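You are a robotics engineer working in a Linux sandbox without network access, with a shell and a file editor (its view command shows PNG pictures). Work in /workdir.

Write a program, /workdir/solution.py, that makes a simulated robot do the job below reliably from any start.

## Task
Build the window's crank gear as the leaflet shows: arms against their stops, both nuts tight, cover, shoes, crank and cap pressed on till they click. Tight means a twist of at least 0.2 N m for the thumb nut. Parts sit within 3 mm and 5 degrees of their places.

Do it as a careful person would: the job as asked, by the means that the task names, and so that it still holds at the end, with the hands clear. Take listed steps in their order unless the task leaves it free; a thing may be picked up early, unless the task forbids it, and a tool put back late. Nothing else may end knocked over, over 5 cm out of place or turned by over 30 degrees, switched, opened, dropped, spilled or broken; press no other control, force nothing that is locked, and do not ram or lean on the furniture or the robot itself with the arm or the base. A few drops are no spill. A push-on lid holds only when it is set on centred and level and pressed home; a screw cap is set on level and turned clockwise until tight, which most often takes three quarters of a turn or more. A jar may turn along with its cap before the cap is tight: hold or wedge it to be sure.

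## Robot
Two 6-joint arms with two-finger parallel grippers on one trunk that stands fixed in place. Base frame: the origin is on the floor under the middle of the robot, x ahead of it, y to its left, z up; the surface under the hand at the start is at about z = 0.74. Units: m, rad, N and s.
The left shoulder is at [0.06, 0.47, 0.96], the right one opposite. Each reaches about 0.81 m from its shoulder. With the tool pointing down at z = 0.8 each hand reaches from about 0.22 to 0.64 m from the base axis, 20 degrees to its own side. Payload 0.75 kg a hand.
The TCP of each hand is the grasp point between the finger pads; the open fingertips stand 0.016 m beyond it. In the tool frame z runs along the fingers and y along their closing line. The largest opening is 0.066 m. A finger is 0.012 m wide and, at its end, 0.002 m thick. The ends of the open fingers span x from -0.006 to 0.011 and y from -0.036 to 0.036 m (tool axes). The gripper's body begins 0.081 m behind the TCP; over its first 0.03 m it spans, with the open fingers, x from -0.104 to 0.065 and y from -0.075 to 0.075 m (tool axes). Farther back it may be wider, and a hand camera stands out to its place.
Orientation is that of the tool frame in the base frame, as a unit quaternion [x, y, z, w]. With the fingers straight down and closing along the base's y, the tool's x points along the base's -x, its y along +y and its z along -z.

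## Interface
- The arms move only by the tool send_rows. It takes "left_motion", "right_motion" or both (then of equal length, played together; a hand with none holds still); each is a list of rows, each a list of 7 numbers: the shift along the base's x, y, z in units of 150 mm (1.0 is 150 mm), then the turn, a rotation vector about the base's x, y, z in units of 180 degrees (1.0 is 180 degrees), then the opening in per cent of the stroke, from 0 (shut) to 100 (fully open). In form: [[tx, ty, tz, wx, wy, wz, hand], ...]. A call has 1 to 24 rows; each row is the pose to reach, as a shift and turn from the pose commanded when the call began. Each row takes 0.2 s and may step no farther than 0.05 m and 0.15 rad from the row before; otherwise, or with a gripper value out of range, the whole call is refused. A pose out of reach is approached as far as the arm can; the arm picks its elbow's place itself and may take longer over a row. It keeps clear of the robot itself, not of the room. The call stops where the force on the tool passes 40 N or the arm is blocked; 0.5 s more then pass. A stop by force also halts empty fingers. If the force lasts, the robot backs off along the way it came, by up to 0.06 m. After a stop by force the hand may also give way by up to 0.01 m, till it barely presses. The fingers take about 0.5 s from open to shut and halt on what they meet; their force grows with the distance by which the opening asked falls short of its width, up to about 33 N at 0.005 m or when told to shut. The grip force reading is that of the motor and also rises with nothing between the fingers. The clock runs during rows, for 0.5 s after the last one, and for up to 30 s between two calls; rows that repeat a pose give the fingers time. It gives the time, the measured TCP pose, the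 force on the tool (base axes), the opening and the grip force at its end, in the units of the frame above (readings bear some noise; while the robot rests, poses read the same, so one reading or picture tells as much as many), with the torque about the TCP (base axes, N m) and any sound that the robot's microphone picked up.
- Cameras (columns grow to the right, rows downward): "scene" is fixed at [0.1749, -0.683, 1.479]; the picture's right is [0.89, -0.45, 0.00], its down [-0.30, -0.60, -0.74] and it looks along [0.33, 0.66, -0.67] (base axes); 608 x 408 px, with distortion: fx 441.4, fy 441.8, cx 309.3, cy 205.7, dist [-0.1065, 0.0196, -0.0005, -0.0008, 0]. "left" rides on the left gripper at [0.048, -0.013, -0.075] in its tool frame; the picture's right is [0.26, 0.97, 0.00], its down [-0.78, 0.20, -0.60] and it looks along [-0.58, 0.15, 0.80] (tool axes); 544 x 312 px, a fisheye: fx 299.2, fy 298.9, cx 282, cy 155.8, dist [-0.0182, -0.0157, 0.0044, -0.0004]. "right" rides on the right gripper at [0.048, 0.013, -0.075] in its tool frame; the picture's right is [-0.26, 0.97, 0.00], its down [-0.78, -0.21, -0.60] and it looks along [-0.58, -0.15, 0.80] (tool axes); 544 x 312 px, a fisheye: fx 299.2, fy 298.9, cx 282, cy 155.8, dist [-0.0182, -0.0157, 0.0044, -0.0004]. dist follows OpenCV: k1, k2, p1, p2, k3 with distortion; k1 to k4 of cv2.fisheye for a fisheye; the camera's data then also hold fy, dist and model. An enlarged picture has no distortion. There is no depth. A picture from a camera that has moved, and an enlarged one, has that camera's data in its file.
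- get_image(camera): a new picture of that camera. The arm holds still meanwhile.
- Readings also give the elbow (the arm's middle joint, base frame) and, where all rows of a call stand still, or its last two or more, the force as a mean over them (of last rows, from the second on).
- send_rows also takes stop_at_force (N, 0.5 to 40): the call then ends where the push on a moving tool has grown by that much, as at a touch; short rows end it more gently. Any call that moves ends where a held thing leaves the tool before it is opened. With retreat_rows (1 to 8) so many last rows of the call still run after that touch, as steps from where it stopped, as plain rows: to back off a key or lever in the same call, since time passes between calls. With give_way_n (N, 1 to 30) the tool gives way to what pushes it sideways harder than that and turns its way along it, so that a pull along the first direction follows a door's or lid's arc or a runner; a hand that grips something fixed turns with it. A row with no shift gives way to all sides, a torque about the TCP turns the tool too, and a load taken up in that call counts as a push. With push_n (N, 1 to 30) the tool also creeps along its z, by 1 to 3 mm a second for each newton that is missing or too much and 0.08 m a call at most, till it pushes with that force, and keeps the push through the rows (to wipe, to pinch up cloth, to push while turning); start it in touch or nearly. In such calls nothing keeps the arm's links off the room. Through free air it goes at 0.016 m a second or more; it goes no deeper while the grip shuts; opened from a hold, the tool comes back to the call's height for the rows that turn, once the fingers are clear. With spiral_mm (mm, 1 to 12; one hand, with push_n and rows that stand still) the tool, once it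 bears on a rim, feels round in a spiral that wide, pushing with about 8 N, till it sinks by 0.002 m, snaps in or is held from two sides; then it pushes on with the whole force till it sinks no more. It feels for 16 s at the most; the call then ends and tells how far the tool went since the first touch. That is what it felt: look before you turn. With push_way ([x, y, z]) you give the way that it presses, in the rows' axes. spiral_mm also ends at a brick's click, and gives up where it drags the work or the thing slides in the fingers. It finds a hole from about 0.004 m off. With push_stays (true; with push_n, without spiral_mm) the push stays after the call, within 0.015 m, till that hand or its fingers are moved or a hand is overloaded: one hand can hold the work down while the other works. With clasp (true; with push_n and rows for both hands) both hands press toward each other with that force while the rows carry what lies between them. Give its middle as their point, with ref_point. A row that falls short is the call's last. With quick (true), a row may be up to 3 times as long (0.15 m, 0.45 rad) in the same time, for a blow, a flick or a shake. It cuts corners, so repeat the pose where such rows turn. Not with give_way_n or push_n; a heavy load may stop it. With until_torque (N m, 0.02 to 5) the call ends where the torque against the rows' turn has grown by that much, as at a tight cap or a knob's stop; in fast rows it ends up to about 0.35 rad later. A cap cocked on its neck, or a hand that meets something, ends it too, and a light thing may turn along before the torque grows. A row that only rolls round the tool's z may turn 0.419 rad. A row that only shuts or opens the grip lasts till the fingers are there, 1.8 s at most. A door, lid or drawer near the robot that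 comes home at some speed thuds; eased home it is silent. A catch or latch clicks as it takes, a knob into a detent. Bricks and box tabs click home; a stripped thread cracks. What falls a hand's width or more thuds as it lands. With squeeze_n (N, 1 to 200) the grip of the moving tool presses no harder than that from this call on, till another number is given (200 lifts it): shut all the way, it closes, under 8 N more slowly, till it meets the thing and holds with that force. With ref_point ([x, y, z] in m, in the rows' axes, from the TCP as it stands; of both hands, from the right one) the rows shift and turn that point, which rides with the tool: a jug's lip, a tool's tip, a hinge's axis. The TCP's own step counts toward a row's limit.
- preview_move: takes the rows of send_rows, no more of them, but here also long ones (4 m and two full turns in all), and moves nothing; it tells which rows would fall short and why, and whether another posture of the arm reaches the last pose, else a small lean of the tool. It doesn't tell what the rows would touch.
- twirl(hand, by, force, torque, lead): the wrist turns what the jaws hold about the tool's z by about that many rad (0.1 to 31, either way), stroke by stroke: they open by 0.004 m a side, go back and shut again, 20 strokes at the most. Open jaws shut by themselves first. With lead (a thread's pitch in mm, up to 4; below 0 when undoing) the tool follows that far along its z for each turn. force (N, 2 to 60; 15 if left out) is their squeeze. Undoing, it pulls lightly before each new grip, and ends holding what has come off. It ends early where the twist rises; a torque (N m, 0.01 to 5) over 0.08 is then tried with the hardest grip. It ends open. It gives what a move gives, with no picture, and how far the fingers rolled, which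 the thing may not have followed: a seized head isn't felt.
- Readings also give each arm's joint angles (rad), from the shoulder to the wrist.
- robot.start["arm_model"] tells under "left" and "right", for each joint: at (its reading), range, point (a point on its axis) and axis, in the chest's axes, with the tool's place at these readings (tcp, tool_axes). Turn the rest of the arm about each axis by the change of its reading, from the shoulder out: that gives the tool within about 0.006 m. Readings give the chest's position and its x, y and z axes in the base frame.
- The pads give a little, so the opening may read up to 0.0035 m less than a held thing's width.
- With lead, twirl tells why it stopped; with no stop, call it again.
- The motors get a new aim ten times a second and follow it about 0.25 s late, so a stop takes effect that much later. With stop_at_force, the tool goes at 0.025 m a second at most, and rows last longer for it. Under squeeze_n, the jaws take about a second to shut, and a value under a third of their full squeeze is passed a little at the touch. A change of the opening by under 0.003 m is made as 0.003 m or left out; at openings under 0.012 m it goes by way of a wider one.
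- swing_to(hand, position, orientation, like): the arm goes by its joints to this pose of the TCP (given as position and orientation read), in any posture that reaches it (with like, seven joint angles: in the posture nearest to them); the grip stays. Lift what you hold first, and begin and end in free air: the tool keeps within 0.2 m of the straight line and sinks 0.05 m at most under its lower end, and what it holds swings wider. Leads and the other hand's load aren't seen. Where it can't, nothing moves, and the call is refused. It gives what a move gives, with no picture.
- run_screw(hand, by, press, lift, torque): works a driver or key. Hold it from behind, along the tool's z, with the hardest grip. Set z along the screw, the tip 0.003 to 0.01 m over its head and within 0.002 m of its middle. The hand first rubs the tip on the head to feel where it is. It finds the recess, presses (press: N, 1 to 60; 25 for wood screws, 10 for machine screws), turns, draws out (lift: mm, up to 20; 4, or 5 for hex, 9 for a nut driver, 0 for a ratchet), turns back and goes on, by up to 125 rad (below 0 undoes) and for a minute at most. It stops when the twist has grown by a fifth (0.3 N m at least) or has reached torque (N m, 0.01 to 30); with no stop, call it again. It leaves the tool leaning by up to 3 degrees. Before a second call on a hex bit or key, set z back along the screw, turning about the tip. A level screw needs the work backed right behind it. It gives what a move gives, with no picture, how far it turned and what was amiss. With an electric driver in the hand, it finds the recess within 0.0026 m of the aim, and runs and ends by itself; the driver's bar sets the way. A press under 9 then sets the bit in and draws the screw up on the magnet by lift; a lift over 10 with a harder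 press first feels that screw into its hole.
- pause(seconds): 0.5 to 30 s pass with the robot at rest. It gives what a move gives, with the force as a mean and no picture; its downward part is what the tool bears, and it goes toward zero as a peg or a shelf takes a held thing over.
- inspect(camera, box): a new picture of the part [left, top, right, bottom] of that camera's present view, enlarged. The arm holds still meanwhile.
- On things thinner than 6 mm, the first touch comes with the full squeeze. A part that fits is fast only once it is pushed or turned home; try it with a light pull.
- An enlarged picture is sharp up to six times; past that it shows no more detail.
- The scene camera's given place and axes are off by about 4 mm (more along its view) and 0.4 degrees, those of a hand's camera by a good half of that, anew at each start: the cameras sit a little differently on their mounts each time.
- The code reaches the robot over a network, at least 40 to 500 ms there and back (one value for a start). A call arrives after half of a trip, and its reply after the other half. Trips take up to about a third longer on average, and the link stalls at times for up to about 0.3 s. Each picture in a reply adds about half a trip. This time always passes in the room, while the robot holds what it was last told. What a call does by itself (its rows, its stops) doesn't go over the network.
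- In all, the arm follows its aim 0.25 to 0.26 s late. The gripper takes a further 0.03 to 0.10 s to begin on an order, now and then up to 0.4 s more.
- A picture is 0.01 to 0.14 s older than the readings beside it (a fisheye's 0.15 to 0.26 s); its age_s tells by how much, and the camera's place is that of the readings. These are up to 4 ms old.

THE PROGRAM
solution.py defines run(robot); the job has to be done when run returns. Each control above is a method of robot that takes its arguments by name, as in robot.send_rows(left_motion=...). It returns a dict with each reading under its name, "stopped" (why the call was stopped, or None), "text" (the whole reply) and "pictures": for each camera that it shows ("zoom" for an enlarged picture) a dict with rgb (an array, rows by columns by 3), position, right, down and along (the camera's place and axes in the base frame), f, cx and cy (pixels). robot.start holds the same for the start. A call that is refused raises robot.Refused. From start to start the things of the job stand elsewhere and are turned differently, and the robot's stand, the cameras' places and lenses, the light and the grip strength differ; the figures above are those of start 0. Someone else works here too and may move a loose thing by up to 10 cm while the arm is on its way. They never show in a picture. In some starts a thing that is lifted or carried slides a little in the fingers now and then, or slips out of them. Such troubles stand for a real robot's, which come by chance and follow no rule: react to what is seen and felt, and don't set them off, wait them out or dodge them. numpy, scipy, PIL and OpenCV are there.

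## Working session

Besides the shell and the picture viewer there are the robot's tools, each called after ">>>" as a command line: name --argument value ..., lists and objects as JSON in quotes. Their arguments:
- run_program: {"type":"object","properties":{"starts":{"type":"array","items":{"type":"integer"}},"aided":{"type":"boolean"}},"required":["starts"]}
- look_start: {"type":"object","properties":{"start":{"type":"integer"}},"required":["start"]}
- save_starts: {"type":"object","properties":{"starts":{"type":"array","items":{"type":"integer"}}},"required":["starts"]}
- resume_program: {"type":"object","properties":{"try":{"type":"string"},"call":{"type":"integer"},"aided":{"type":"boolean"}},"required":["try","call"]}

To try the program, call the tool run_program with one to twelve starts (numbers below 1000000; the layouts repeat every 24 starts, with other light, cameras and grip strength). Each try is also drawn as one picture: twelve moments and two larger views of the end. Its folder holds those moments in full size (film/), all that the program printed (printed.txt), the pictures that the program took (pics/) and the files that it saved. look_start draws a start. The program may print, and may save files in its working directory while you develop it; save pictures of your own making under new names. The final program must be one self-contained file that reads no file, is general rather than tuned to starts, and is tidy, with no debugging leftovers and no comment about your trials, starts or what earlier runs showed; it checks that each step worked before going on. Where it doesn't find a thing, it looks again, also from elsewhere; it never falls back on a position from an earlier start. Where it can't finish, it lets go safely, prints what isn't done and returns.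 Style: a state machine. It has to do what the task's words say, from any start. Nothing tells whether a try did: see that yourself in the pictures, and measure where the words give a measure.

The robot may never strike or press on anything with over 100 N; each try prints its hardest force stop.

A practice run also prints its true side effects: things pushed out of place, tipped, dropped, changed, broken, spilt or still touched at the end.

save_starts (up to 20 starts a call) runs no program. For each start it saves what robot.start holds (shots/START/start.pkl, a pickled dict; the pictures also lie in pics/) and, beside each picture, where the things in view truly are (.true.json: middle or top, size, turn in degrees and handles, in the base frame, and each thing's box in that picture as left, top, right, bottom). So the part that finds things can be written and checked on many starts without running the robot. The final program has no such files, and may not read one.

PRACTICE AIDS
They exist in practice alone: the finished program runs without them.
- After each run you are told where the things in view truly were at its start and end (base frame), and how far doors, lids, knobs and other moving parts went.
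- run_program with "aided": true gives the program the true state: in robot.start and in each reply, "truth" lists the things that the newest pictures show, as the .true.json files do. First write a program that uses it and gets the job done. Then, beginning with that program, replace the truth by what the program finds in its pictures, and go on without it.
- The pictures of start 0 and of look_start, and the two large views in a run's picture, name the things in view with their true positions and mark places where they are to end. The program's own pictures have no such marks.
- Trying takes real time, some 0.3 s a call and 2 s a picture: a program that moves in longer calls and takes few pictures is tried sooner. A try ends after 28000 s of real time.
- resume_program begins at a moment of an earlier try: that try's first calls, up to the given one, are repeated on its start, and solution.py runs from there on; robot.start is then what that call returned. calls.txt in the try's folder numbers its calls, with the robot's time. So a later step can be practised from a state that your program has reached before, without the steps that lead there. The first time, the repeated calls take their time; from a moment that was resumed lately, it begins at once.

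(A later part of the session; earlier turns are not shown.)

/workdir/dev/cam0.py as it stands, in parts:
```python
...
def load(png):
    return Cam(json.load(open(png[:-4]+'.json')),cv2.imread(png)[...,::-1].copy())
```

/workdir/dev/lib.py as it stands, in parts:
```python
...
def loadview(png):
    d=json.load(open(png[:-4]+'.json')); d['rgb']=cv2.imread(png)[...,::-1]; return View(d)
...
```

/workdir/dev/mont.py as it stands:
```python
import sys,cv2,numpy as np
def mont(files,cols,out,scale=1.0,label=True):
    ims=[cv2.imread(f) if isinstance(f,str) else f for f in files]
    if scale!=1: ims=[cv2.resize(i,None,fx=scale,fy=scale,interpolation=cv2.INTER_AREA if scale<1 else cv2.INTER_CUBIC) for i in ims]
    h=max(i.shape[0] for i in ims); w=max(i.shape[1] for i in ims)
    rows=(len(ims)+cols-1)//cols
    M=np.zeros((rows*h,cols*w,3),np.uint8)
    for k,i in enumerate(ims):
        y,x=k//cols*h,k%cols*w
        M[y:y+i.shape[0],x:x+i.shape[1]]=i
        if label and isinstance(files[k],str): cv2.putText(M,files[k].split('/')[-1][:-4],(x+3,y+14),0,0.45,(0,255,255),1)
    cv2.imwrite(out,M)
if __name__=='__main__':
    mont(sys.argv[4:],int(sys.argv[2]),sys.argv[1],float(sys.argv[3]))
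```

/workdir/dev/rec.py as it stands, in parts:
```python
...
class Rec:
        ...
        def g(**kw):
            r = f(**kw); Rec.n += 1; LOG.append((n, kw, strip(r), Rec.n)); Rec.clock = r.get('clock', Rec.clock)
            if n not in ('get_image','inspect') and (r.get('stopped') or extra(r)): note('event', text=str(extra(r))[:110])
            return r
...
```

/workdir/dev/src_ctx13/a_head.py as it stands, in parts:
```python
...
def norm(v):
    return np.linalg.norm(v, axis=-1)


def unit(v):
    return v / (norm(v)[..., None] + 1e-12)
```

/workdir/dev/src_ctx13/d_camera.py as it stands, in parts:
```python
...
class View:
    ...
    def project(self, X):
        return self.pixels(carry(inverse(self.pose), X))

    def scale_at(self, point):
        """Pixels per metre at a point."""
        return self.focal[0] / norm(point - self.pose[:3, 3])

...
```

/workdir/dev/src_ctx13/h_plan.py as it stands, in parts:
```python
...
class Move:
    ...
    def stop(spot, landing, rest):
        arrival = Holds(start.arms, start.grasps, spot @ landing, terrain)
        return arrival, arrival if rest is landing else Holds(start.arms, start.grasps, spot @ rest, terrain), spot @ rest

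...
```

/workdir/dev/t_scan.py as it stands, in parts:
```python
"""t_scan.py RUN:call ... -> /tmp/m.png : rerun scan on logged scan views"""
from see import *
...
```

>>> run_program --starts '[120,121,122,123,124,125,126,127,128,129,130,131]'

```text
start 120: the program ran to its end; ended at 2320 s after 1166 calls; force stops 1, the hardest at 42 N; side effects: none; picture: runs/033_start120/film.png
truly, at the start (base frame, m): pivot bushing middle [0.626, 0.18, 0.749], turned 168.0 degrees; toothed window arm middle [0.328, -0.254, 0.746], turned -95.0 degrees; spacer ring middle [0.632, -0.302, 0.744], turned -59.0 degrees; pivot bushing middle [0.451, -0.109, 0.749], turned 104.0 degrees; toothed window arm middle [0.455, -0.262, 0.746], turned -77.0 degrees; spacer ring middle [0.406, -0.116, 0.744], turned -100.0 degrees; bronze foot bearing middle [0.423, 0.126, 0.746], turned 40.0 degrees; pinion spindle middle [0.632, 0.024, 0.776], turned -155.0 degrees; gear top plate middle [0.316, 0.164, 0.748], turned -114.0 degrees; spindle collar middle [0.417, 0.205, 0.747], turned -23.0 degrees; track shoe middle [0.644, -0.164, 0.746], turned -63.0 degrees; thumb nut middle [0.434, 0.022, 0.747], turned 13.0 degrees; track shoe middle [0.704, -0.32, 0.746], turned 6.0 degrees; thumb nut middle [0.475, -0.021, 0.747], turned 173.0 degrees; gear cover middle [0.323, -0.061, 0.752], turned -86.0 degrees; spare window crank middle [0.471, 0.209, 0.755], turned -103.0 degrees
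truly, at the end (base frame, m): toothed window arm middle [0.553, 0.032, 0.77], turned 91.0 degrees; toothed window arm middle [0.553, -0.111, 0.77], turned -91.0 degrees; pinion spindle middle [0.517, -0.019, 0.79], turned 161.0 degrees; gear top plate middle [0.531, -0.038, 0.789], turned -90.0 degrees; track shoe middle [0.552, 0.096, 0.774], turned -2.0 degrees; track shoe middle [0.552, -0.174, 0.774], turned -20.0 degrees; gear cover middle [0.528, -0.039, 0.798], turned -90.0 degrees; spare window crank middle [0.531, -0.045, 0.83], turned -62.0 degrees; crank cap middle [0.517, -0.021, 0.836], turned -160.0 degrees; slotted basket lid middle [0.355, -0.679, 0.751], turned -88.0 degrees; blue bottle collar middle [0.34, 0.544, 0.75], turned -90.0 degrees; slotted basket lid middle [0.361, -0.552, 0.751], turned -93.0 degrees
the top plate does not go in
the fingers lost the thumb nut
The crank gear is built.

start 121: the program ran to its end; ended at 2002 s after 1119 calls; force stops 0; side effects: none; picture: runs/033_start121/film.png
truly, at the start (base frame, m): pivot bushing middle [0.477, 0.291, 0.749], turned 118.0 degrees; toothed window arm middle [0.316, -0.133, 0.746], turned 91.0 degrees; spacer ring middle [0.493, -0.177, 0.744], turned 129.0 degrees; pivot bushing middle [0.404, 0.203, 0.749], turned -125.0 degrees; toothed window arm middle [0.406, -0.133, 0.746], turned -95.0 degrees; spacer ring middle [0.362, -0.244, 0.744], turned -11.0 degrees; bronze foot bearing middle [0.268, 0.089, 0.746], turned -43.0 degrees; pinion spindle middle [0.632, 0.358, 0.776], turned -4.0 degrees; gear top plate middle [0.313, 0.271, 0.748], turned -85.0 degrees; spindle collar middle [0.628, 0.076, 0.747], turned 141.0 degrees; track shoe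 middle [0.468, -0.124, 0.746], turned 8.0 degrees; thumb nut middle [0.424, 0.062, 0.747], turned 138.0 degrees; track shoe middle [0.614, -0.21, 0.746], turned -53.0 degrees; thumb nut middle [0.454, 0.128, 0.747], turned 3.0 degrees; gear cover middle [0.357, 0.045, 0.752], turned -89.0 degrees; spare window crank middle [0.402, 0.325, 0.75], turned -104.0 degrees
truly, at the end (base frame, m): toothed window arm middle [0.553, 0.132, 0.77], turned 91.0 degrees; toothed window arm middle [0.553, -0.009, 0.77], turned -91.0 degrees; gear top plate middle [0.53, 0.062, 0.789], turned -90.0 degrees; track shoe middle [0.552, 0.195, 0.774], turned 94.0 degrees; track shoe middle [0.552, -0.072, 0.774], turned 20.0 degrees; gear cover middle [0.528, 0.061, 0.798], turned -90.0 degrees; spare window crank middle [0.532, 0.056, 0.83], turned -59.0 degrees; crank cap middle [0.518, 0.08, 0.836], turned -90.0 degrees; blue bottle collar middle [0.34, 0.644, 0.75], turned -90.0 degrees; yellow bottle hood middle [0.34, 0.549, 0.764], turned -90.0 degrees; slotted basket lid middle [0.355, -0.579, 0.751], turned -88.0 degrees; bottle nipple middle [0.435, 0.649, 0.758], turned -90.0 degrees
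The crank gear is built.

start 122: the program ran to its end; ended at 2688 s after 1127 calls; force stops 1, the hardest at 40 N; side effects: none; picture: runs/033_start122/film.png
truly, at the start (base frame, m): pivot bushing middle [0.516, 0.252, 0.749], turned -15.0 degrees; toothed window arm middle [0.324, -0.281, 0.746], turned -93.0 degrees; spacer ring middle [0.699, -0.353, 0.744], turned -105.0 degrees; pivot bushing middle [0.418, -0.046, 0.749], turned 79.0 degrees; toothed window arm middle [0.414, -0.211, 0.746], turned -81.0 degrees; spacer ring middle [0.55, -0.291, 0.744], turned -8.0 degrees; bronze foot bearing middle [0.27, -0.07, 0.746], turned 52.0 degrees; pinion spindle middle [0.57, 0.15, 0.776], turned 177.0 degrees; gear top plate middle [0.321, 0.179, 0.748], turned -96.0 degrees; spindle collar middle [0.488, 0.164, 0.747], turned 6.0 degrees; track shoe middle [0.606, -0.207, 0.746], turned 58.0 degrees; thumb nut middle [0.423, 0.002, 0.747], turned -122.0 degrees; track shoe middle [0.702, -0.274, 0.746], turned 49.0 degrees; thumb nut middle [0.428, -0.093, 0.747], turned -40.0 degrees; gear cover middle [0.328, -0.049, 0.752], turned -90.0 degrees; spare window crank middle [0.431, 0.232, 0.75], turned -89.0 degrees
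truly, at the end (base frame, m): toothed window arm middle [0.553, 0.032, 0.77], turned 91.0 degrees; toothed window arm middle [0.553, -0.11, 0.77], turned -91.0 degrees; gear top plate middle [0.53, -0.038, 0.789], turned -91.0 degrees; track shoe middle [0.552, -0.174, 0.774], turned 42.0 degrees; track shoe middle [0.552, 0.096, 0.774], turned 48.0 degrees; gear cover middle [0.528, -0.039, 0.798], turned -90.0 degrees; spare window crank middle [0.533, -0.045, 0.83], turned -59.0 degrees; crank cap middle [0.519, -0.021, 0.836], turned -91.0 degrees; slotted basket lid middle [0.355, -0.679, 0.751], turned -88.0 degrees; blue bottle collar middle [0.34, 0.544, 0.75], turned -90.0 degrees; slotted basket lid middle [0.361, -0.552, 0.751], turned -93.0 degrees
The crank gear is built.

start 123: the program ran to its end; ended at 2725 s after 1210 calls; force stops 0; side effects: none; picture: runs/033_start123/film.png
truly, at the start (base frame, m): pivot bushing middle [0.617, 0.155, 0.749], turned 74.0 degrees; toothed window arm middle [0.304, -0.221, 0.746], turned -89.0 degrees; spacer ring middle [0.608, -0.215, 0.744], turned 150.0 degrees; pivot bushing middle [0.439, -0.047, 0.749], turned 120.0 degrees; toothed window arm middle [0.441, -0.217, 0.746], turned -63.0 degrees; spacer ring middle [0.601, -0.337, 0.744], turned -22.0 degrees; bronze foot bearing middle [0.459, -0.106, 0.746], turned 157.0 degrees; pinion spindle middle [0.642, 0.105, 0.776], turned 120.0 degrees; gear top plate middle [0.367, 0.111, 0.748], turned 1.0 degrees; spindle collar middle [0.477, 0.178, 0.747], turned 60.0 degrees; track shoe middle [0.565, -0.291, 0.746], turned 121.0 degrees; thumb nut middle [0.408, 0.011, 0.747], turned -24.0 degrees; track shoe middle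 [0.649, -0.337, 0.746], turned 80.0 degrees; thumb nut middle [0.403, -0.108, 0.747], turned -79.0 degrees; gear cover middle [0.326, -0.032, 0.752], turned -89.0 degrees; spare window crank middle [0.433, 0.239, 0.75], turned 19.0 degrees
truly, at the end (base frame, m): toothed window arm middle [0.553, 0.032, 0.77], turned 91.0 degrees; toothed window arm middle [0.553, -0.11, 0.77], turned -91.0 degrees; spacer ring middle [0.554, -0.014, 0.776], turned 100.0 degrees; gear top plate middle [0.53, -0.039, 0.789], turned -90.0 degrees; track shoe middle [0.552, -0.174, 0.774], turned 99.0 degrees; track shoe middle [0.552, 0.095, 0.774], turned 179.0 degrees; gear cover middle [0.528, -0.039, 0.798], turned -90.0 degrees; spare window crank middle [0.531, -0.044, 0.83], turned -59.0 degrees; crank cap middle [0.517, -0.02, 0.836], turned 69.0 degrees; slotted basket lid middle [0.355, -0.679, 0.751], turned -88.0 degrees; slotted basket lid middle [0.361, -0.552, 0.751], turned -93.0 degrees; blue bottle collar middle [0.34, 0.544, 0.75], turned -90.0 degrees
what the right hand held has slipped out
what the left hand held has slipped out
The crank gear is built.

start 124: the program ran to its end; ended at 1978 s after 1032 calls; force stops 0; side effects: none; picture: runs/033_start124/film.png
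truly, at the start (base frame, m): pivot bushing middle [0.388, -0.007, 0.749], turned -136.0 degrees; toothed window arm middle [0.323, -0.287, 0.746], turned -86.0 degrees; spacer ring middle [0.678, -0.279, 0.744], turned 118.0 degrees; pivot bushing middle [0.433, 0.002, 0.749], turned 16.0 degrees; toothed window arm middle [0.436, -0.286, 0.746], turned -93.0 degrees; spacer ring middle [0.266, -0.114, 0.744], turned -93.0 degrees; bronze foot bearing middle [0.394, -0.137, 0.746], turned 120.0 degrees; pinion spindle middle [0.458, 0.195, 0.776], turned 43.0 degrees; gear top plate middle [0.36, 0.177, 0.748], turned -90.0 degrees; spindle collar middle [0.436, -0.134, 0.747], turned -57.0 degrees; track shoe middle [0.564, -0.278, 0.746], turned -117.0 degrees; thumb nut middle [0.421, -0.069, 0.747], turned 4.0 degrees; track shoe middle [0.686, -0.35, 0.746], turned -63.0 degrees; thumb nut middle [0.478, -0.081, 0.747], turned -46.0 degrees; gear cover middle [0.328, -0.099, 0.752], turned -90.0 degrees; spare window crank middle [0.422, 0.118, 0.755], turned -86.0 degrees
truly, at the end (base frame, m): toothed window arm middle [0.553, -0.019, 0.77], turned 91.0 degrees; toothed window arm middle [0.553, -0.16, 0.77], turned -91.0 degrees; gear top plate middle [0.531, -0.09, 0.789], turned -90.0 degrees; track shoe middle [0.552, -0.224, 0.774], turned -149.0 degrees; track shoe middle [0.552, 0.045, 0.774], turned -32.0 degrees; gear cover middle [0.528, -0.089, 0.798], turned -90.0 degrees; spare window crank middle [0.533, -0.094, 0.83], turned -58.0 degrees; crank cap middle [0.518, -0.071, 0.836], turned 113.0 degrees; slotted basket lid middle [0.355, -0.729, 0.751], turned -88.0 degrees; slotted basket lid middle [0.361, -0.602, 0.751], turned -93.0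 degrees
the fingers do not get to the thumb nut
The crank gear is built.

start 125: the program ran to its end; ended at 2054 s after 1109 calls; force stops 0; side effects: none; picture: runs/033_start125/film.png
truly, at the start (base frame, m): pivot bushing middle [0.493, 0.277, 0.749], turned -70.0 degrees; toothed window arm middle [0.364, -0.164, 0.746], turned -78.0 degrees; spacer ring middle [0.465, -0.054, 0.744], turned 41.0 degrees; pivot bushing middle [0.63, 0.254, 0.749], turned 17.0 degrees; toothed window arm middle [0.455, -0.168, 0.746], turned -95.0 degrees; spacer ring middle [0.649, -0.193, 0.744], turned -177.0 degrees; bronze foot bearing middle [0.501, 0.126, 0.746], turned 169.0 degrees; pinion spindle middle [0.662, 0.041, 0.776], turned -174.0 degrees; gear top plate middle [0.378, 0.251, 0.748], turned -92.0 degrees; spindle collar middle [0.458, 0.079, 0.747], turned 130.0 degrees; track shoe middle [0.668, -0.109, 0.746], turned 91.0 degrees; thumb nut middle [0.499, 0.172, 0.747], turned -26.0 degrees; track shoe middle [0.585, -0.189, 0.746], turned 170.0 degrees; thumb nut middle [0.508, 0.005, 0.747], turned 2.0 degrees; gear cover middle [0.378, 0.039, 0.752], turned -88.0 degrees; spare window crank middle [0.422, 0.398, 0.75], turned 3.0 degrees
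truly, at the end (base frame, m): toothed window arm middle [0.603, -0.01, 0.77], turned -91.0 degrees; toothed window arm middle [0.603, 0.131, 0.77], turned 91.0 degrees; gear top plate middle [0.581, 0.062, 0.789], turned -90.0 degrees; track shoe middle [0.602, -0.074, 0.774], turned 125.0 degrees; track shoe middle [0.602, 0.194, 0.774], turned -173.0 degrees; gear cover middle [0.578, 0.061, 0.798], turned -90.0 degrees; spare window crank middle [0.583, 0.056, 0.83], turned -59.0 degrees; crank cap middle [0.568, 0.079, 0.836], turned -10.0 degrees; blue bottle collar middle [0.39, 0.644, 0.75], turned -90.0 degrees; yellow bottle hood middle [0.39, 0.549, 0.764], turned -90.0 degrees
the fingers do not get to the top plate
the fingers lost the thumb nut
The crank gear is built.

start 126: the program ran to its end; ended at 1924 s after 1011 calls; force stops 0; side effects: none; picture: runs/033_start126/film.png
truly, at the start (base frame, m): pivot bushing middle [0.395, 0.131, 0.749], turned 63.0 degrees; toothed window arm middle [0.267, -0.185, 0.746], turned -79.0 degrees; spacer ring middle [0.696, -0.248, 0.744], turned 13.0 degrees; pivot bushing middle [0.334, 0.185, 0.749], turned -96.0 degrees; toothed window arm middle [0.391, -0.138, 0.746], turned -79.0 degrees; spacer ring middle [0.513, -0.19, 0.744], turned -112.0 degrees; bronze foot bearing middle [0.582, -0.093, 0.746], turned 70.0 degrees; pinion spindle middle [0.453, 0.295, 0.776], turned 58.0 degrees; gear top plate middle [0.264, 0.193, 0.748], turned -93.0 degrees; spindle collar middle [0.434, 0.217, 0.747], turned 150.0 degrees; track shoe middle [0.587, -0.171, 0.746], turned 14.0 degrees; thumb nut middle [0.365, 0.046, 0.747], turned -103.0 degrees; track shoe middle [0.412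, -0.273, 0.746], turned 149.0 degrees; thumb nut middle [0.414, -0.009, 0.747], turned -48.0 degrees; gear cover middle [0.296, 0.0, 0.752], turned -89.0 degrees; spare window crank middle [0.367, 0.265, 0.75], turned -56.0 degrees
truly, at the end (base frame, m): toothed window arm middle [0.503, 0.083, 0.77], turned 91.0 degrees; toothed window arm middle [0.503, -0.059, 0.77], turned -91.0 degrees; gear top plate middle [0.481, 0.012, 0.789], turned -90.0 degrees; track shoe middle [0.502, -0.123, 0.774], turned 49.0 degrees; track shoe middle [0.502, 0.146, 0.774], turned -148.0 degrees; gear cover middle [0.478, 0.011, 0.798], turned -90.0 degrees; spare window crank middle [0.483, 0.005, 0.83], turned -60.0 degrees; crank cap middle [0.469, 0.029, 0.836], turned -73.0 degrees; blue bottle collar middle [0.29, 0.594, 0.75], turned -90.0 degrees; slotted basket lid middle [0.305, -0.629, 0.751], turned -88.0 degrees; yellow bottle hood middle [0.29, 0.499, 0.764], turned -90.0 degrees; basket handle middle [0.47, -0.76, 0.813], turned 0.0 degrees; bottle nipple middle [0.385, 0.599, 0.758], turned -90.0 degrees
what the right hand held has slipped out
The crank gear is built.

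start 127: the program ran to its end; ended at 1996 s after 1054 calls; force stops 0; side effects: none; picture: runs/033_start127/film.png
truly, at the start (base frame, m): pivot bushing middle [0.389, 0.245, 0.749], turned -11.0 degrees; toothed window arm middle [0.313, -0.169, 0.746], turned -77.0 degrees; spacer ring middle [0.632, 0.033, 0.744], turned -107.0 degrees; pivot bushing middle [0.626, 0.12, 0.749], turned 52.0 degrees; toothed window arm middle [0.466, -0.142, 0.746], turned -51.0 degrees; spacer ring middle [0.637, -0.082, 0.744], turned -9.0 degrees; bronze foot bearing middle [0.36, 0.113, 0.746], turned 23.0 degrees; pinion spindle middle [0.634, 0.355, 0.776], turned 72.0 degrees; gear top plate middle [0.321, 0.264, 0.748], turned -87.0 degrees; spindle collar middle [0.441, 0.12, 0.747], turned 74.0 degrees; track shoe middle [0.577, -0.124, 0.746], turned 131.0 degrees; thumb nut middle [0.43, 0.066, 0.747], turned -87.0 degrees; track shoe middle [0.691, -0.208, 0.746], turned -49.0 degrees; thumb nut middle [0.419, 0.0, 0.747], turned 64.0 degrees; gear cover middle [0.301, 0.058, 0.752], turned -87.0 degrees; spare window crank middle [0.53, 0.247, 0.75], turned 2.0 degrees
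truly, at the end (base frame, m): toothed window arm middle [0.553, 0.132, 0.77], turned 91.0 degrees; toothed window arm middle [0.553, -0.01, 0.77], turned -91.0 degrees; gear top plate middle [0.53, 0.062, 0.789], turned -90.0 degrees; track shoe middle [0.552, -0.074, 0.774], turned 152.0 degrees; track shoe middle [0.552, 0.196, 0.774], turned 64.0 degrees; gear cover middle [0.528, 0.061, 0.798], turned -90.0 degrees; spare window crank middle [0.531, 0.056, 0.83], turned -60.0 degrees; crank cap middle [0.517, 0.08, 0.836], turned 101.0 degrees; blue bottle collar middle [0.34, 0.644, 0.75], turned -90.0 degrees; yellow bottle hood middle [0.34, 0.549, 0.764], turned -90.0 degrees; slotted basket lid middle [0.355, -0.579, 0.751], turned -88.0 degrees
The crank gear is built.

start 128: the program ran to its end; ended at 2883 s after 1193 calls; force stops 0; side effects: none; picture: runs/033_start128/film.png
truly, at the start (base frame, m): pivot bushing middle [0.402, 0.17, 0.749], turned -51.0 degrees; toothed window arm middle [0.308, -0.14, 0.746], turned -95.0 degrees; spacer ring middle [0.604, -0.132, 0.744], turned -104.0 degrees; pivot bushing middle [0.614, 0.131, 0.749], turned -130.0 degrees; toothed window arm middle [0.408, -0.12, 0.746], turned -93.0 degrees; spacer ring middle [0.476, -0.129, 0.744], turned -36.0 degrees; bronze foot bearing middle [0.535, -0.141, 0.746], turned 79.0 degrees; pinion spindle middle [0.511, 0.292, 0.776], turned -69.0 degrees; gear top plate middle [0.312, 0.279, 0.748], turned -95.0 degrees; spindle collar middle [0.403, 0.043, 0.747], turned 64.0 degrees; track shoe middle [0.656, -0.234, 0.746], turned -22.0 degrees; thumb nut middle [0.464, 0.068, 0.747], turned -168.0 degrees; track shoe middle [0.504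, -0.2, 0.746], turned -138.0 degrees; thumb nut middle [0.425, -0.013, 0.747], turned 13.0 degrees; gear cover middle [0.305, 0.054, 0.752], turned -95.0 degrees; spare window crank middle [0.426, 0.261, 0.75], turned 79.0 degrees
truly, at the end (base frame, m): toothed window arm middle [0.553, 0.132, 0.77], turned 91.0 degrees; toothed window arm middle [0.553, -0.009, 0.77], turned -91.0 degrees; gear top plate middle [0.531, 0.062, 0.789], turned -90.0 degrees; track shoe middle [0.552, 0.195, 0.774], turned 155.0 degrees; track shoe middle [0.552, -0.072, 0.774], turned -72.0 degrees; gear cover middle [0.528, 0.061, 0.798], turned -90.0 degrees; spare window crank middle [0.532, 0.056, 0.83], turned -60.0 degrees; crank cap middle [0.518, 0.08, 0.836], turned -151.0 degrees; blue bottle collar middle [0.34, 0.644, 0.75], turned -90.0 degrees; yellow bottle hood middle [0.34, 0.549, 0.764], turned -90.0 degrees; slotted basket lid middle [0.355, -0.579, 0.751], turned -88.0 degrees
the fingers do not get to the collar
the collar is not where it was
no collar is to be seen
no collar is to be seen
The crank gear is built.

start 129: the program ran to its end; ended at 2191 s after 1106 calls; force stops 0; side effects: none; picture: runs/033_start129/film.png
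truly, at the start (base frame, m): pivot bushing middle [0.651, 0.098, 0.749], turned 5.0 degrees; toothed window arm middle [0.328, -0.171, 0.746], turned -91.0 degrees; spacer ring middle [0.423, -0.171, 0.744], turned -63.0 degrees; pivot bushing middle [0.422, 0.216, 0.749], turned 61.0 degrees; toothed window arm middle [0.417, -0.054, 0.746], turned -91.0 degrees; spacer ring middle [0.27, 0.005, 0.744], turned 89.0 degrees; bronze foot bearing middle [0.265, -0.213, 0.746], turned -160.0 degrees; pinion spindle middle [0.622, 0.209, 0.776], turned 83.0 degrees; gear top plate middle [0.328, 0.265, 0.748], turned -104.0 degrees; spindle collar middle [0.522, 0.351, 0.747], turned 179.0 degrees; track shoe middle [0.639, -0.08, 0.746], turned -42.0 degrees; thumb nut middle [0.386, 0.132, 0.747], turned 83.0 degrees; track shoe middle [0.588, -0.17, 0.746], turned 171.0 degrees; thumb nut middle [0.433, 0.133, 0.747], turned -80.0 degrees; gear cover middle [0.328, 0.051, 0.752], turned -90.0 degrees; spare window crank middle [0.461, 0.276, 0.75], turned -153.0 degrees
truly, at the end (base frame, m): toothed window arm middle [0.553, 0.132, 0.77], turned 91.0 degrees; toothed window arm middle [0.553, -0.009, 0.77], turned -91.0 degrees; gear top plate middle [0.53, 0.062, 0.789], turned -90.0 degrees; track shoe middle [0.552, 0.196, 0.774], turned 35.0 degrees; track shoe middle [0.552, -0.073, 0.774], turned -161.0 degrees; gear cover middle [0.528, 0.061, 0.798], turned -90.0 degrees; spare window crank middle [0.532, 0.056, 0.83], turned -61.0 degrees; crank cap middle [0.518, 0.08, 0.836], turned -87.0 degrees; blue bottle collar middle [0.34, 0.644, 0.75], turned -90.0 degrees; yellow bottle hood middle [0.34, 0.549, 0.764], turned -90.0 degrees; slotted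 basket lid middle [0.355, -0.579, 0.751], turned -88.0 degrees; bottle nipple middle [0.435, 0.649, 0.758], turned -90.0 degrees
The crank gear is built.

start 130: the program ran to its end; ended at 2078 s after 1081 calls; force stops 0; side effects: none; picture: runs/033_start130/film.png
truly, at the start (base frame, m): pivot bushing middle [0.628, -0.14, 0.749], turned 133.0 degrees; toothed window arm middle [0.301, -0.233, 0.746], turned -91.0 degrees; spacer ring middle [0.596, -0.231, 0.744], turned 145.0 degrees; pivot bushing middle [0.271, 0.0, 0.749], turned 97.0 degrees; toothed window arm middle [0.408, -0.22, 0.746], turned -93.0 degrees; spacer ring middle [0.435, -0.337, 0.744], turned -95.0 degrees; bronze foot bearing middle [0.524, -0.273, 0.746], turned 80.0 degrees; pinion spindle middle [0.402, 0.031, 0.776], turned -138.0 degrees; gear top plate middle [0.331, 0.153, 0.748], turned -90.0 degrees; spindle collar middle [0.561, 0.152, 0.747], turned 115.0 degrees; track shoe middle [0.529, -0.231, 0.746], turned -13.0 degrees; thumb nut middle [0.453, 0.026, 0.747], turned -13.0 degrees; track shoe middle [0.671, -0.281, 0.746], turned -35.0 degrees; thumb nut middle [0.455, -0.075, 0.747], turned 174.0 degrees; gear cover middle [0.328, -0.049, 0.752], turned -90.0 degrees; spare window crank middle [0.465, 0.188, 0.755], turned -74.0 degrees
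truly, at the end (base frame, m): toothed window arm middle [0.553, 0.031, 0.77], turned 91.0 degrees; toothed window arm middle [0.553, -0.111, 0.77], turned -91.0 degrees; pinion spindle middle [0.517, -0.019, 0.79], turned -151.0 degrees; gear top plate middle [0.53, -0.038, 0.789], turned -91.0 degrees; track shoe middle [0.552, -0.175, 0.774], turned -29.0 degrees; track shoe middle [0.552, 0.095, 0.774], turned -9.0 degrees; gear cover middle [0.528, -0.039, 0.798], turned -90.0 degrees; spare window crank middle [0.534, -0.044, 0.829], turned -58.0 degrees; crank cap middle [0.519, -0.021, 0.836], turned 48.0 degrees; slotted basket lid middle [0.355, -0.679, 0.751], turned -88.0 degrees; blue bottle collar middle [0.34, 0.544, 0.75], turned -90.0 degrees
The crank gear is built.

start 131: the program ran to its end; ended at 2713 s after 1367 calls; force stops 0; side effects: none; picture: runs/033_start131/film.png
truly, at the start (base frame, m): pivot bushing middle [0.64, 0.142, 0.749], turned -109.0 degrees; toothed window arm middle [0.311, -0.137, 0.746], turned -76.0 degrees; spacer ring middle [0.587, -0.13, 0.744], turned -86.0 degrees; pivot bushing middle [0.702, 0.342, 0.749], turned -127.0 degrees; toothed window arm middle [0.404, -0.145, 0.746], turned -92.0 degrees; spacer ring middle [0.634, -0.087, 0.744], turned -171.0 degrees; bronze foot bearing middle [0.5, -0.182, 0.746], turned 40.0 degrees; pinion spindle middle [0.595, 0.244, 0.776], turned 64.0 degrees; gear top plate middle [0.339, 0.305, 0.748], turned 104.0 degrees; spindle collar middle [0.626, 0.062, 0.747], turned -135.0 degrees; track shoe middle [0.516, -0.13, 0.746], turned -83.0 degrees; thumb nut middle [0.434, 0.159, 0.747], turned -161.0 degrees; track shoe middle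 [0.438, -0.248, 0.746], turned 89.0 degrees; thumb nut middle [0.419, 0.007, 0.747], turned -33.0 degrees; gear cover middle [0.322, 0.048, 0.752], turned -91.0 degrees; spare window crank middle [0.457, 0.315, 0.75], turned 88.0 degrees
truly, at the end (base frame, m): toothed window arm middle [0.553, -0.009, 0.77], turned -91.0 degrees; toothed window arm middle [0.553, 0.132, 0.77], turned 91.0 degrees; gear top plate middle [0.53, 0.062, 0.789], turned -90.0 degrees; track shoe middle [0.552, -0.073, 0.774], turned -35.0 degrees; track shoe middle [0.552, 0.196, 0.774], turned 123.0 degrees; gear cover middle [0.528, 0.061, 0.798], turned -90.0 degrees; spare window crank middle [0.533, 0.056, 0.83], turned -59.0 degrees; crank cap middle [0.518, 0.079, 0.836], turned 87.0 degrees; blue bottle collar middle [0.34, 0.644, 0.75], turned -90.0 degrees; yellow bottle hood middle [0.34, 0.549, 0.764], turned -90.0 degrees; slotted basket lid middle [0.355, -0.579, 0.751], turned -88.0 degrees
the bearing does not go in
the fingers do not get to the crank
the fingers do not get to the crank
the fingers do not get to the crank
The crank gear is built.
```

View /workdir/runs/033_start128/film.png

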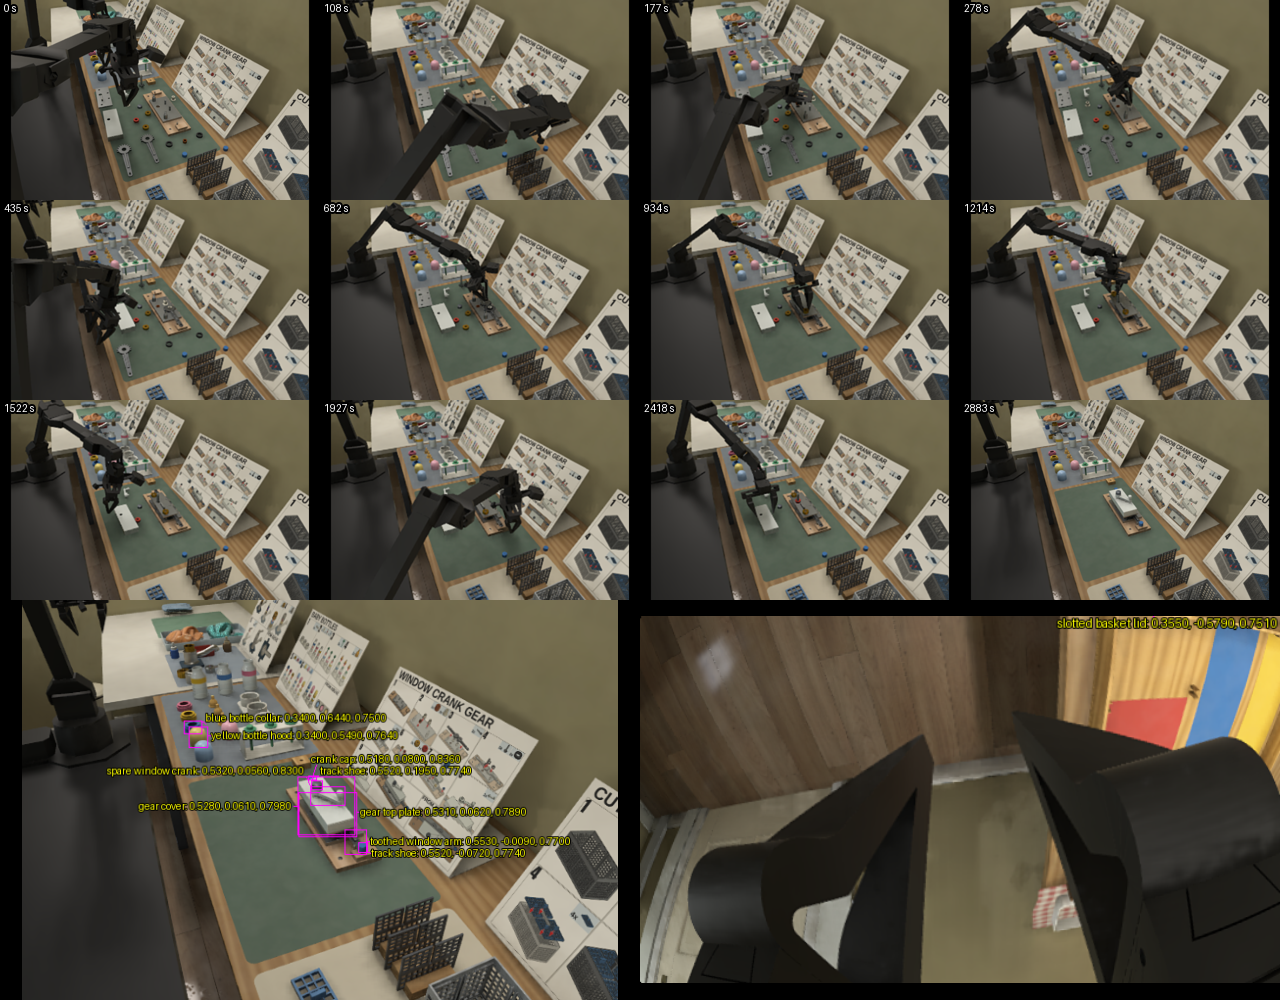

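```bash
cd /workdir; cp solution.py dev/solution_033.py; cmp solution.py runs/033_start120/solution.py && echo same; ls runs/033_start128 runs/033_start128/film; head -3 runs/033_start128/calls.txt; ls runs/033_start128/pics | wc -l; ls runs/033_start128/pics | tail -4; cat runs/033_start128/pics/$(ls runs/033_start128/pics | grep json | tail -1)
```

```text
same
runs/033_start128:
calls.txt
film
film.png
pics
printed.txt
solution.py

runs/033_start128/film:
00_0s.png
01_108s.png
02_177s.png
03_278s.png
04_435s.png
05_682s.png
06_934s.png
07_1214s.png
08_1522s.png
09_1927s.png
10_2418s.png
11_2883s.png
1 0.8 s swing_to
2 5.8 s send_rows
3 6.6 s swing_to
622
980_left.json
980_left.png
982_left.json
982_left.png
{"position": [0.5157, 0.137, 0.8942], "right": [0.9656, 0.2402, -0.0989], "down": [0.2092, -0.493, 0.8446], "along": [0.1541, -0.8363, -0.5263], "f": 299.2, "cx": 282.0, "cy": 155.8, "fy": 298.9, "dist": [-0.0182, -0.0157, 0.0044, -0.0004], "model": "fisheye", "age_s": 0.198}
```

```bash
cd /workdir/dev; cat > a_tmp.py <<'EOF'
from lib import *
cov={120:(.528,-.039),121:(.528,.061),122:(.528,-.039),123:(.528,-.039),124:(.528,-.089),125:(.578,.061),126:(.478,.011),127:(.528,.061),128:(.528,.061),129:(.528,.061),130:(.528,-.039),131:(.528,.061)}
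ims=[]
for k,(x,y) in cov.items():
    F=sorted((f for f in glob.glob(f'/workdir/runs/033_start{k}/pics/*.png') if 'left' in f or 'right' in f),key=lambda f:int(os.path.basename(f).split('_')[0]))
    c=np.array([x-.011,y+.02,.79]); good=[]
    for f in F[len(F)//2:]:
        d=json.load(open(f[:-4]+'.json')); p=np.array(d['position']); dist=norm(c-p)
        if not .07<dist<.3 or unit(c-p)@d['along']<.75: continue
        v=loadview(f); u=v.project(c).astype(int); r=int(.035*v.scale_at(c))
        w=v.rgb[max(0,u[1]-r):u[1]+r,max(0,u[0]-r):u[0]+r].astype(float)
        red=((w[...,0]>1.9*w[...,1])&(w[...,0]>70)).sum()/r**2
        A=v.rgb.astype(float); yel=((A[...,0]>2.5*A[...,2])&(A[...,1]>1.9*A[...,2])&(A[...,1]>45)).sum()/r**2
        if red>.12: good.append((f,u,yel,dist))
    f,u,_,dist=max(good[-5:],key=lambda g:g[2])
    im=(255*(cv2.imread(f)/255.)**.75).astype(np.uint8); cv2.putText(im,f'{k} {os.path.basename(f)}',(4,305),0,.5,(0,255,255),1); ims.append(im)
cv2.imwrite('/tmp/m.png',np.vstack([np.hstack(ims[i:i+3]) for i in range(0,12,3)]))
EOF
python a_tmp.py
```

```text
(no output)
```

View /tmp/m.png

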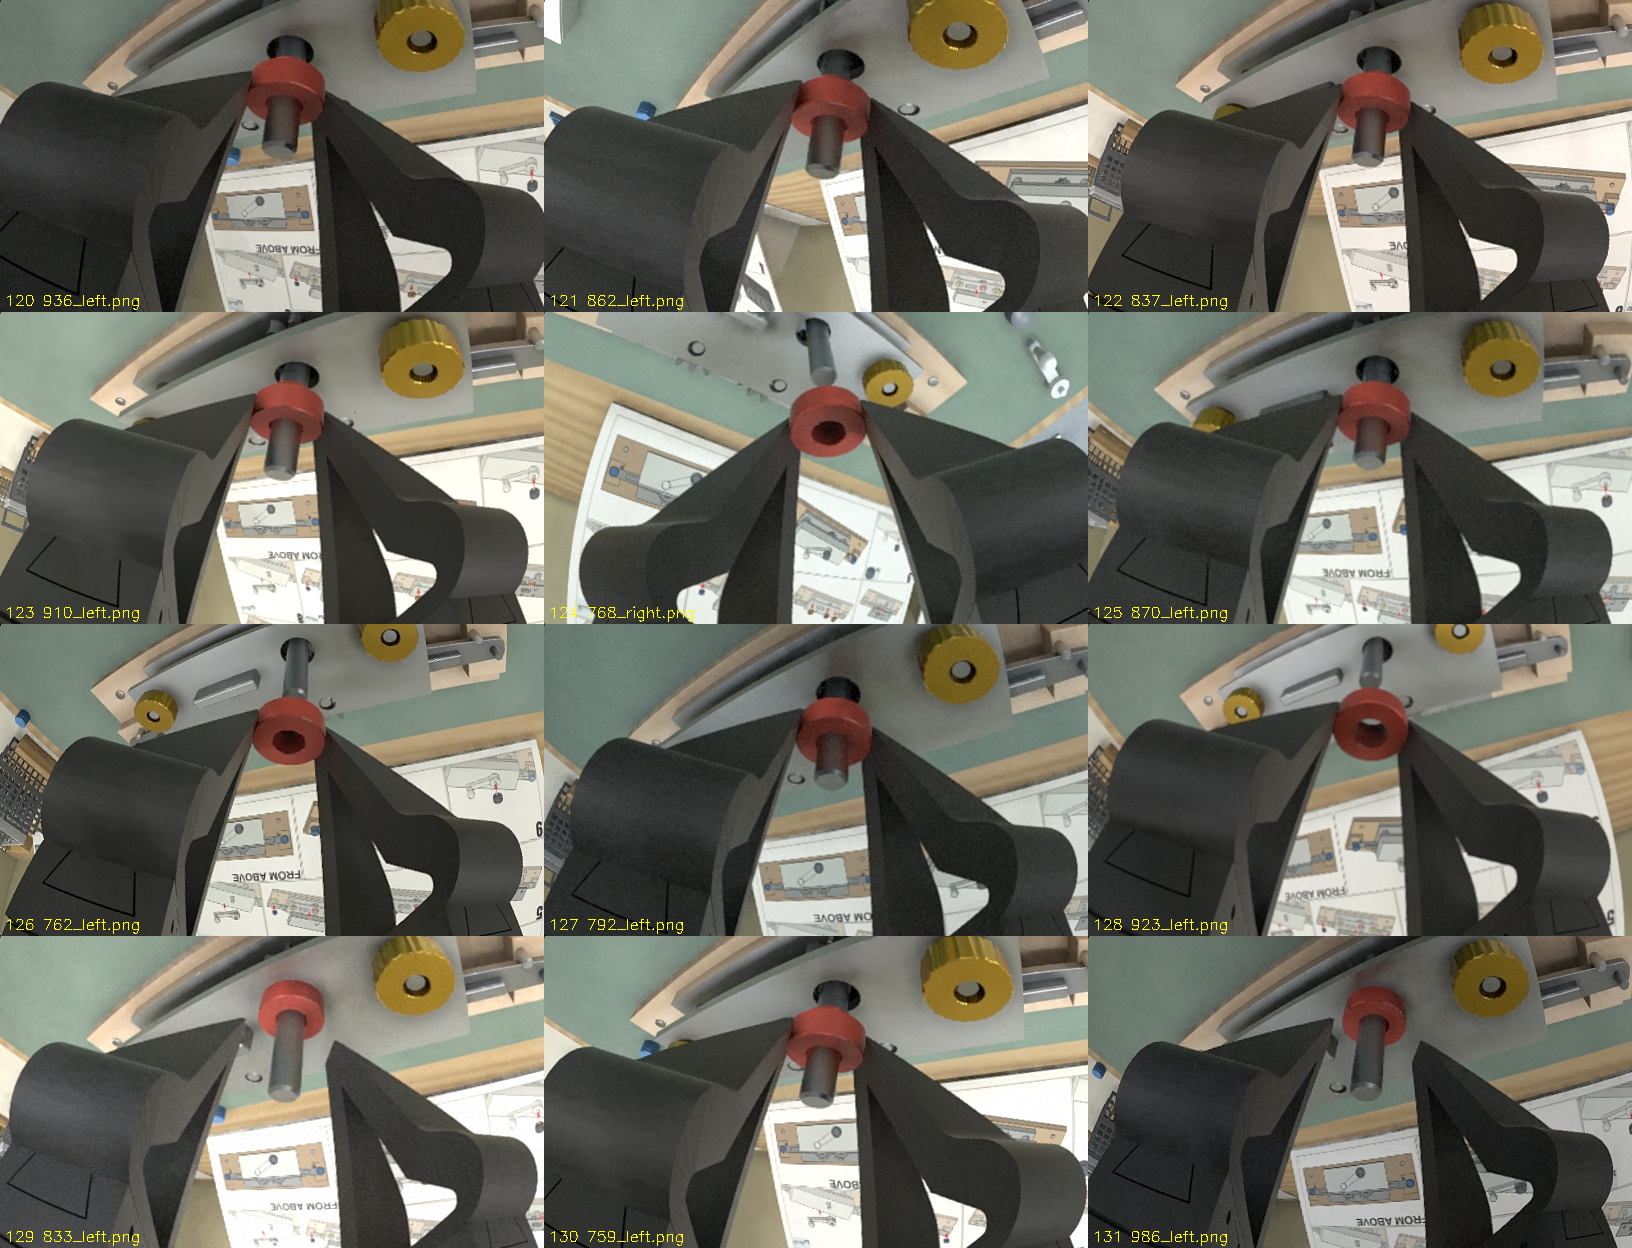

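```bash
cd /workdir/dev; cat > a_tmp.py <<'EOF'
import glob,os,cv2,numpy as np
ims=[]
for k in (120,122,123,125,126,128,131):
    d=f'/workdir/runs/033_start{k}'; C=[l.split() for l in open(d+'/calls.txt') if l[0].isdigit()]
    F=sorted((f for f in glob.glob(d+'/pics/*.png') if not os.path.basename(f).startswith('000')),key=lambda f:int(os.path.basename(f).split('_')[0]))
    P=[int(c[0]) for c in C if c[3] in('get_image','inspect')]
    S=[(int(c[0]),c[1]) for c in C if c[3]=='swing_to' and int(c[0])>4]; print(k,S,len(P),len(F))
    for n,t in S:
        i=np.searchsorted(P,n)
        for f in F[i-1:i+1]:
            im=cv2.resize((255*(cv2.imread(f)/255.)**.75).astype(np.uint8),(408,234)); cv2.putText(im,f'{k} stop@{n} {os.path.basename(f)}',(4,228),0,.5,(0,255,255),1); ims.append(im)
ims+=[0*ims[0]]*(-len(ims)%4)
cv2.imwrite('/tmp/m.png',np.vstack([np.hstack(ims[i:i+4]) for i in range(0,len(ims),4)]))
EOF
python a_tmp.py
```

```text
120 [(464, '875.5')] 256 256
122 [(439, '1017.9')] 247 247
123 [(177, '418.2'), (473, '1025.1')] 257 257
125 [] 249 249
126 [(173, '328.0')] 240 240
128 [] 308 308
131 [] 304 304
```

View /tmp/m.png

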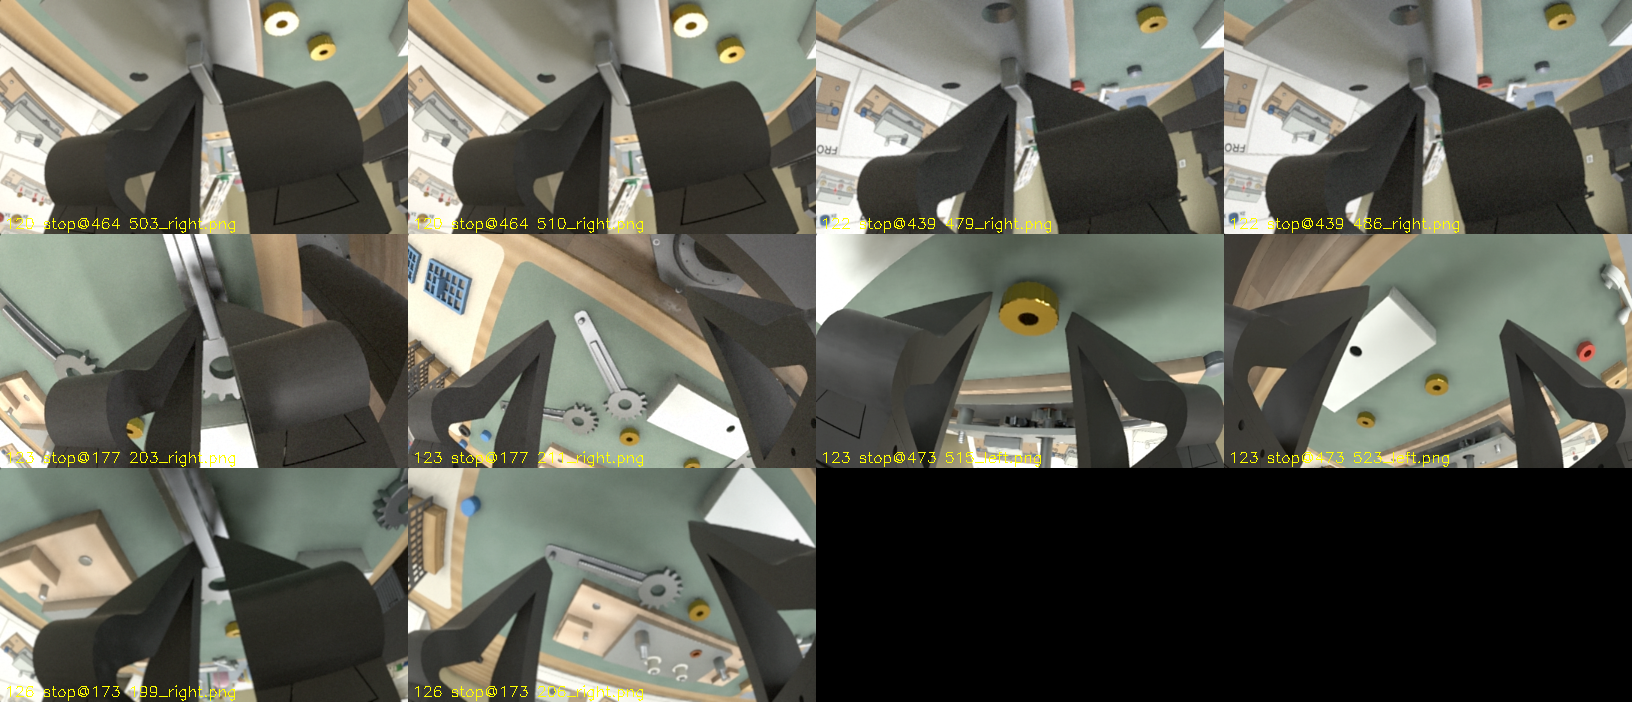

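```bash
cd /workdir/dev; cat > a_tmp.py <<'EOF'
import glob,os,cv2,numpy as np
d=f'/workdir/runs/033_start128'; C=[l.split() for l in open(d+'/calls.txt') if l[0].isdigit()]
F=sorted((f for f in glob.glob(d+'/pics/*.png') if not os.path.basename(f).startswith('000')),key=lambda f:int(os.path.basename(f).split('_')[0]))
P=[(int(c[0]),float(c[1])) for c in C if c[3] in('get_image','inspect')]
S=[(f,p) for f,p in zip(F,P) if 1490<p[1]<2380 and 'zoom' not in f]; print(len(S),[int(p[1]) for f,p in S])
S=S[:14]+S[14::3]
ims=[]
for f,p in S[:25]:
    im=cv2.resize((255*(cv2.imread(f)/255.)**.75).astype(np.uint8),(354,203)); cv2.putText(im,f'{p[1]:.0f}s {os.path.basename(f)}',(4,198),0,.5,(0,255,255),1); ims.append(im)
ims+=[0*ims[0]]*(-len(ims)%5)
cv2.imwrite('/tmp/m.png',np.vstack([np.hstack(ims[i:i+5]) for i in range(0,len(ims),5)]))
EOF
python a_tmp.py
```

```text
43 [1521, 1555, 1588, 1639, 1672, 1686, 1703, 1716, 1742, 1745, 1777, 1802, 1830, 1861, 1892, 1915, 1927, 1959, 1972, 1991, 2005, 2024, 2057, 2084, 2110, 2142, 2182, 2190, 2205, 2234, 2245, 2260, 2273, 2296, 2329, 2332, 2338, 2340, 2346, 2350, 2352, 2354, 2376]
```

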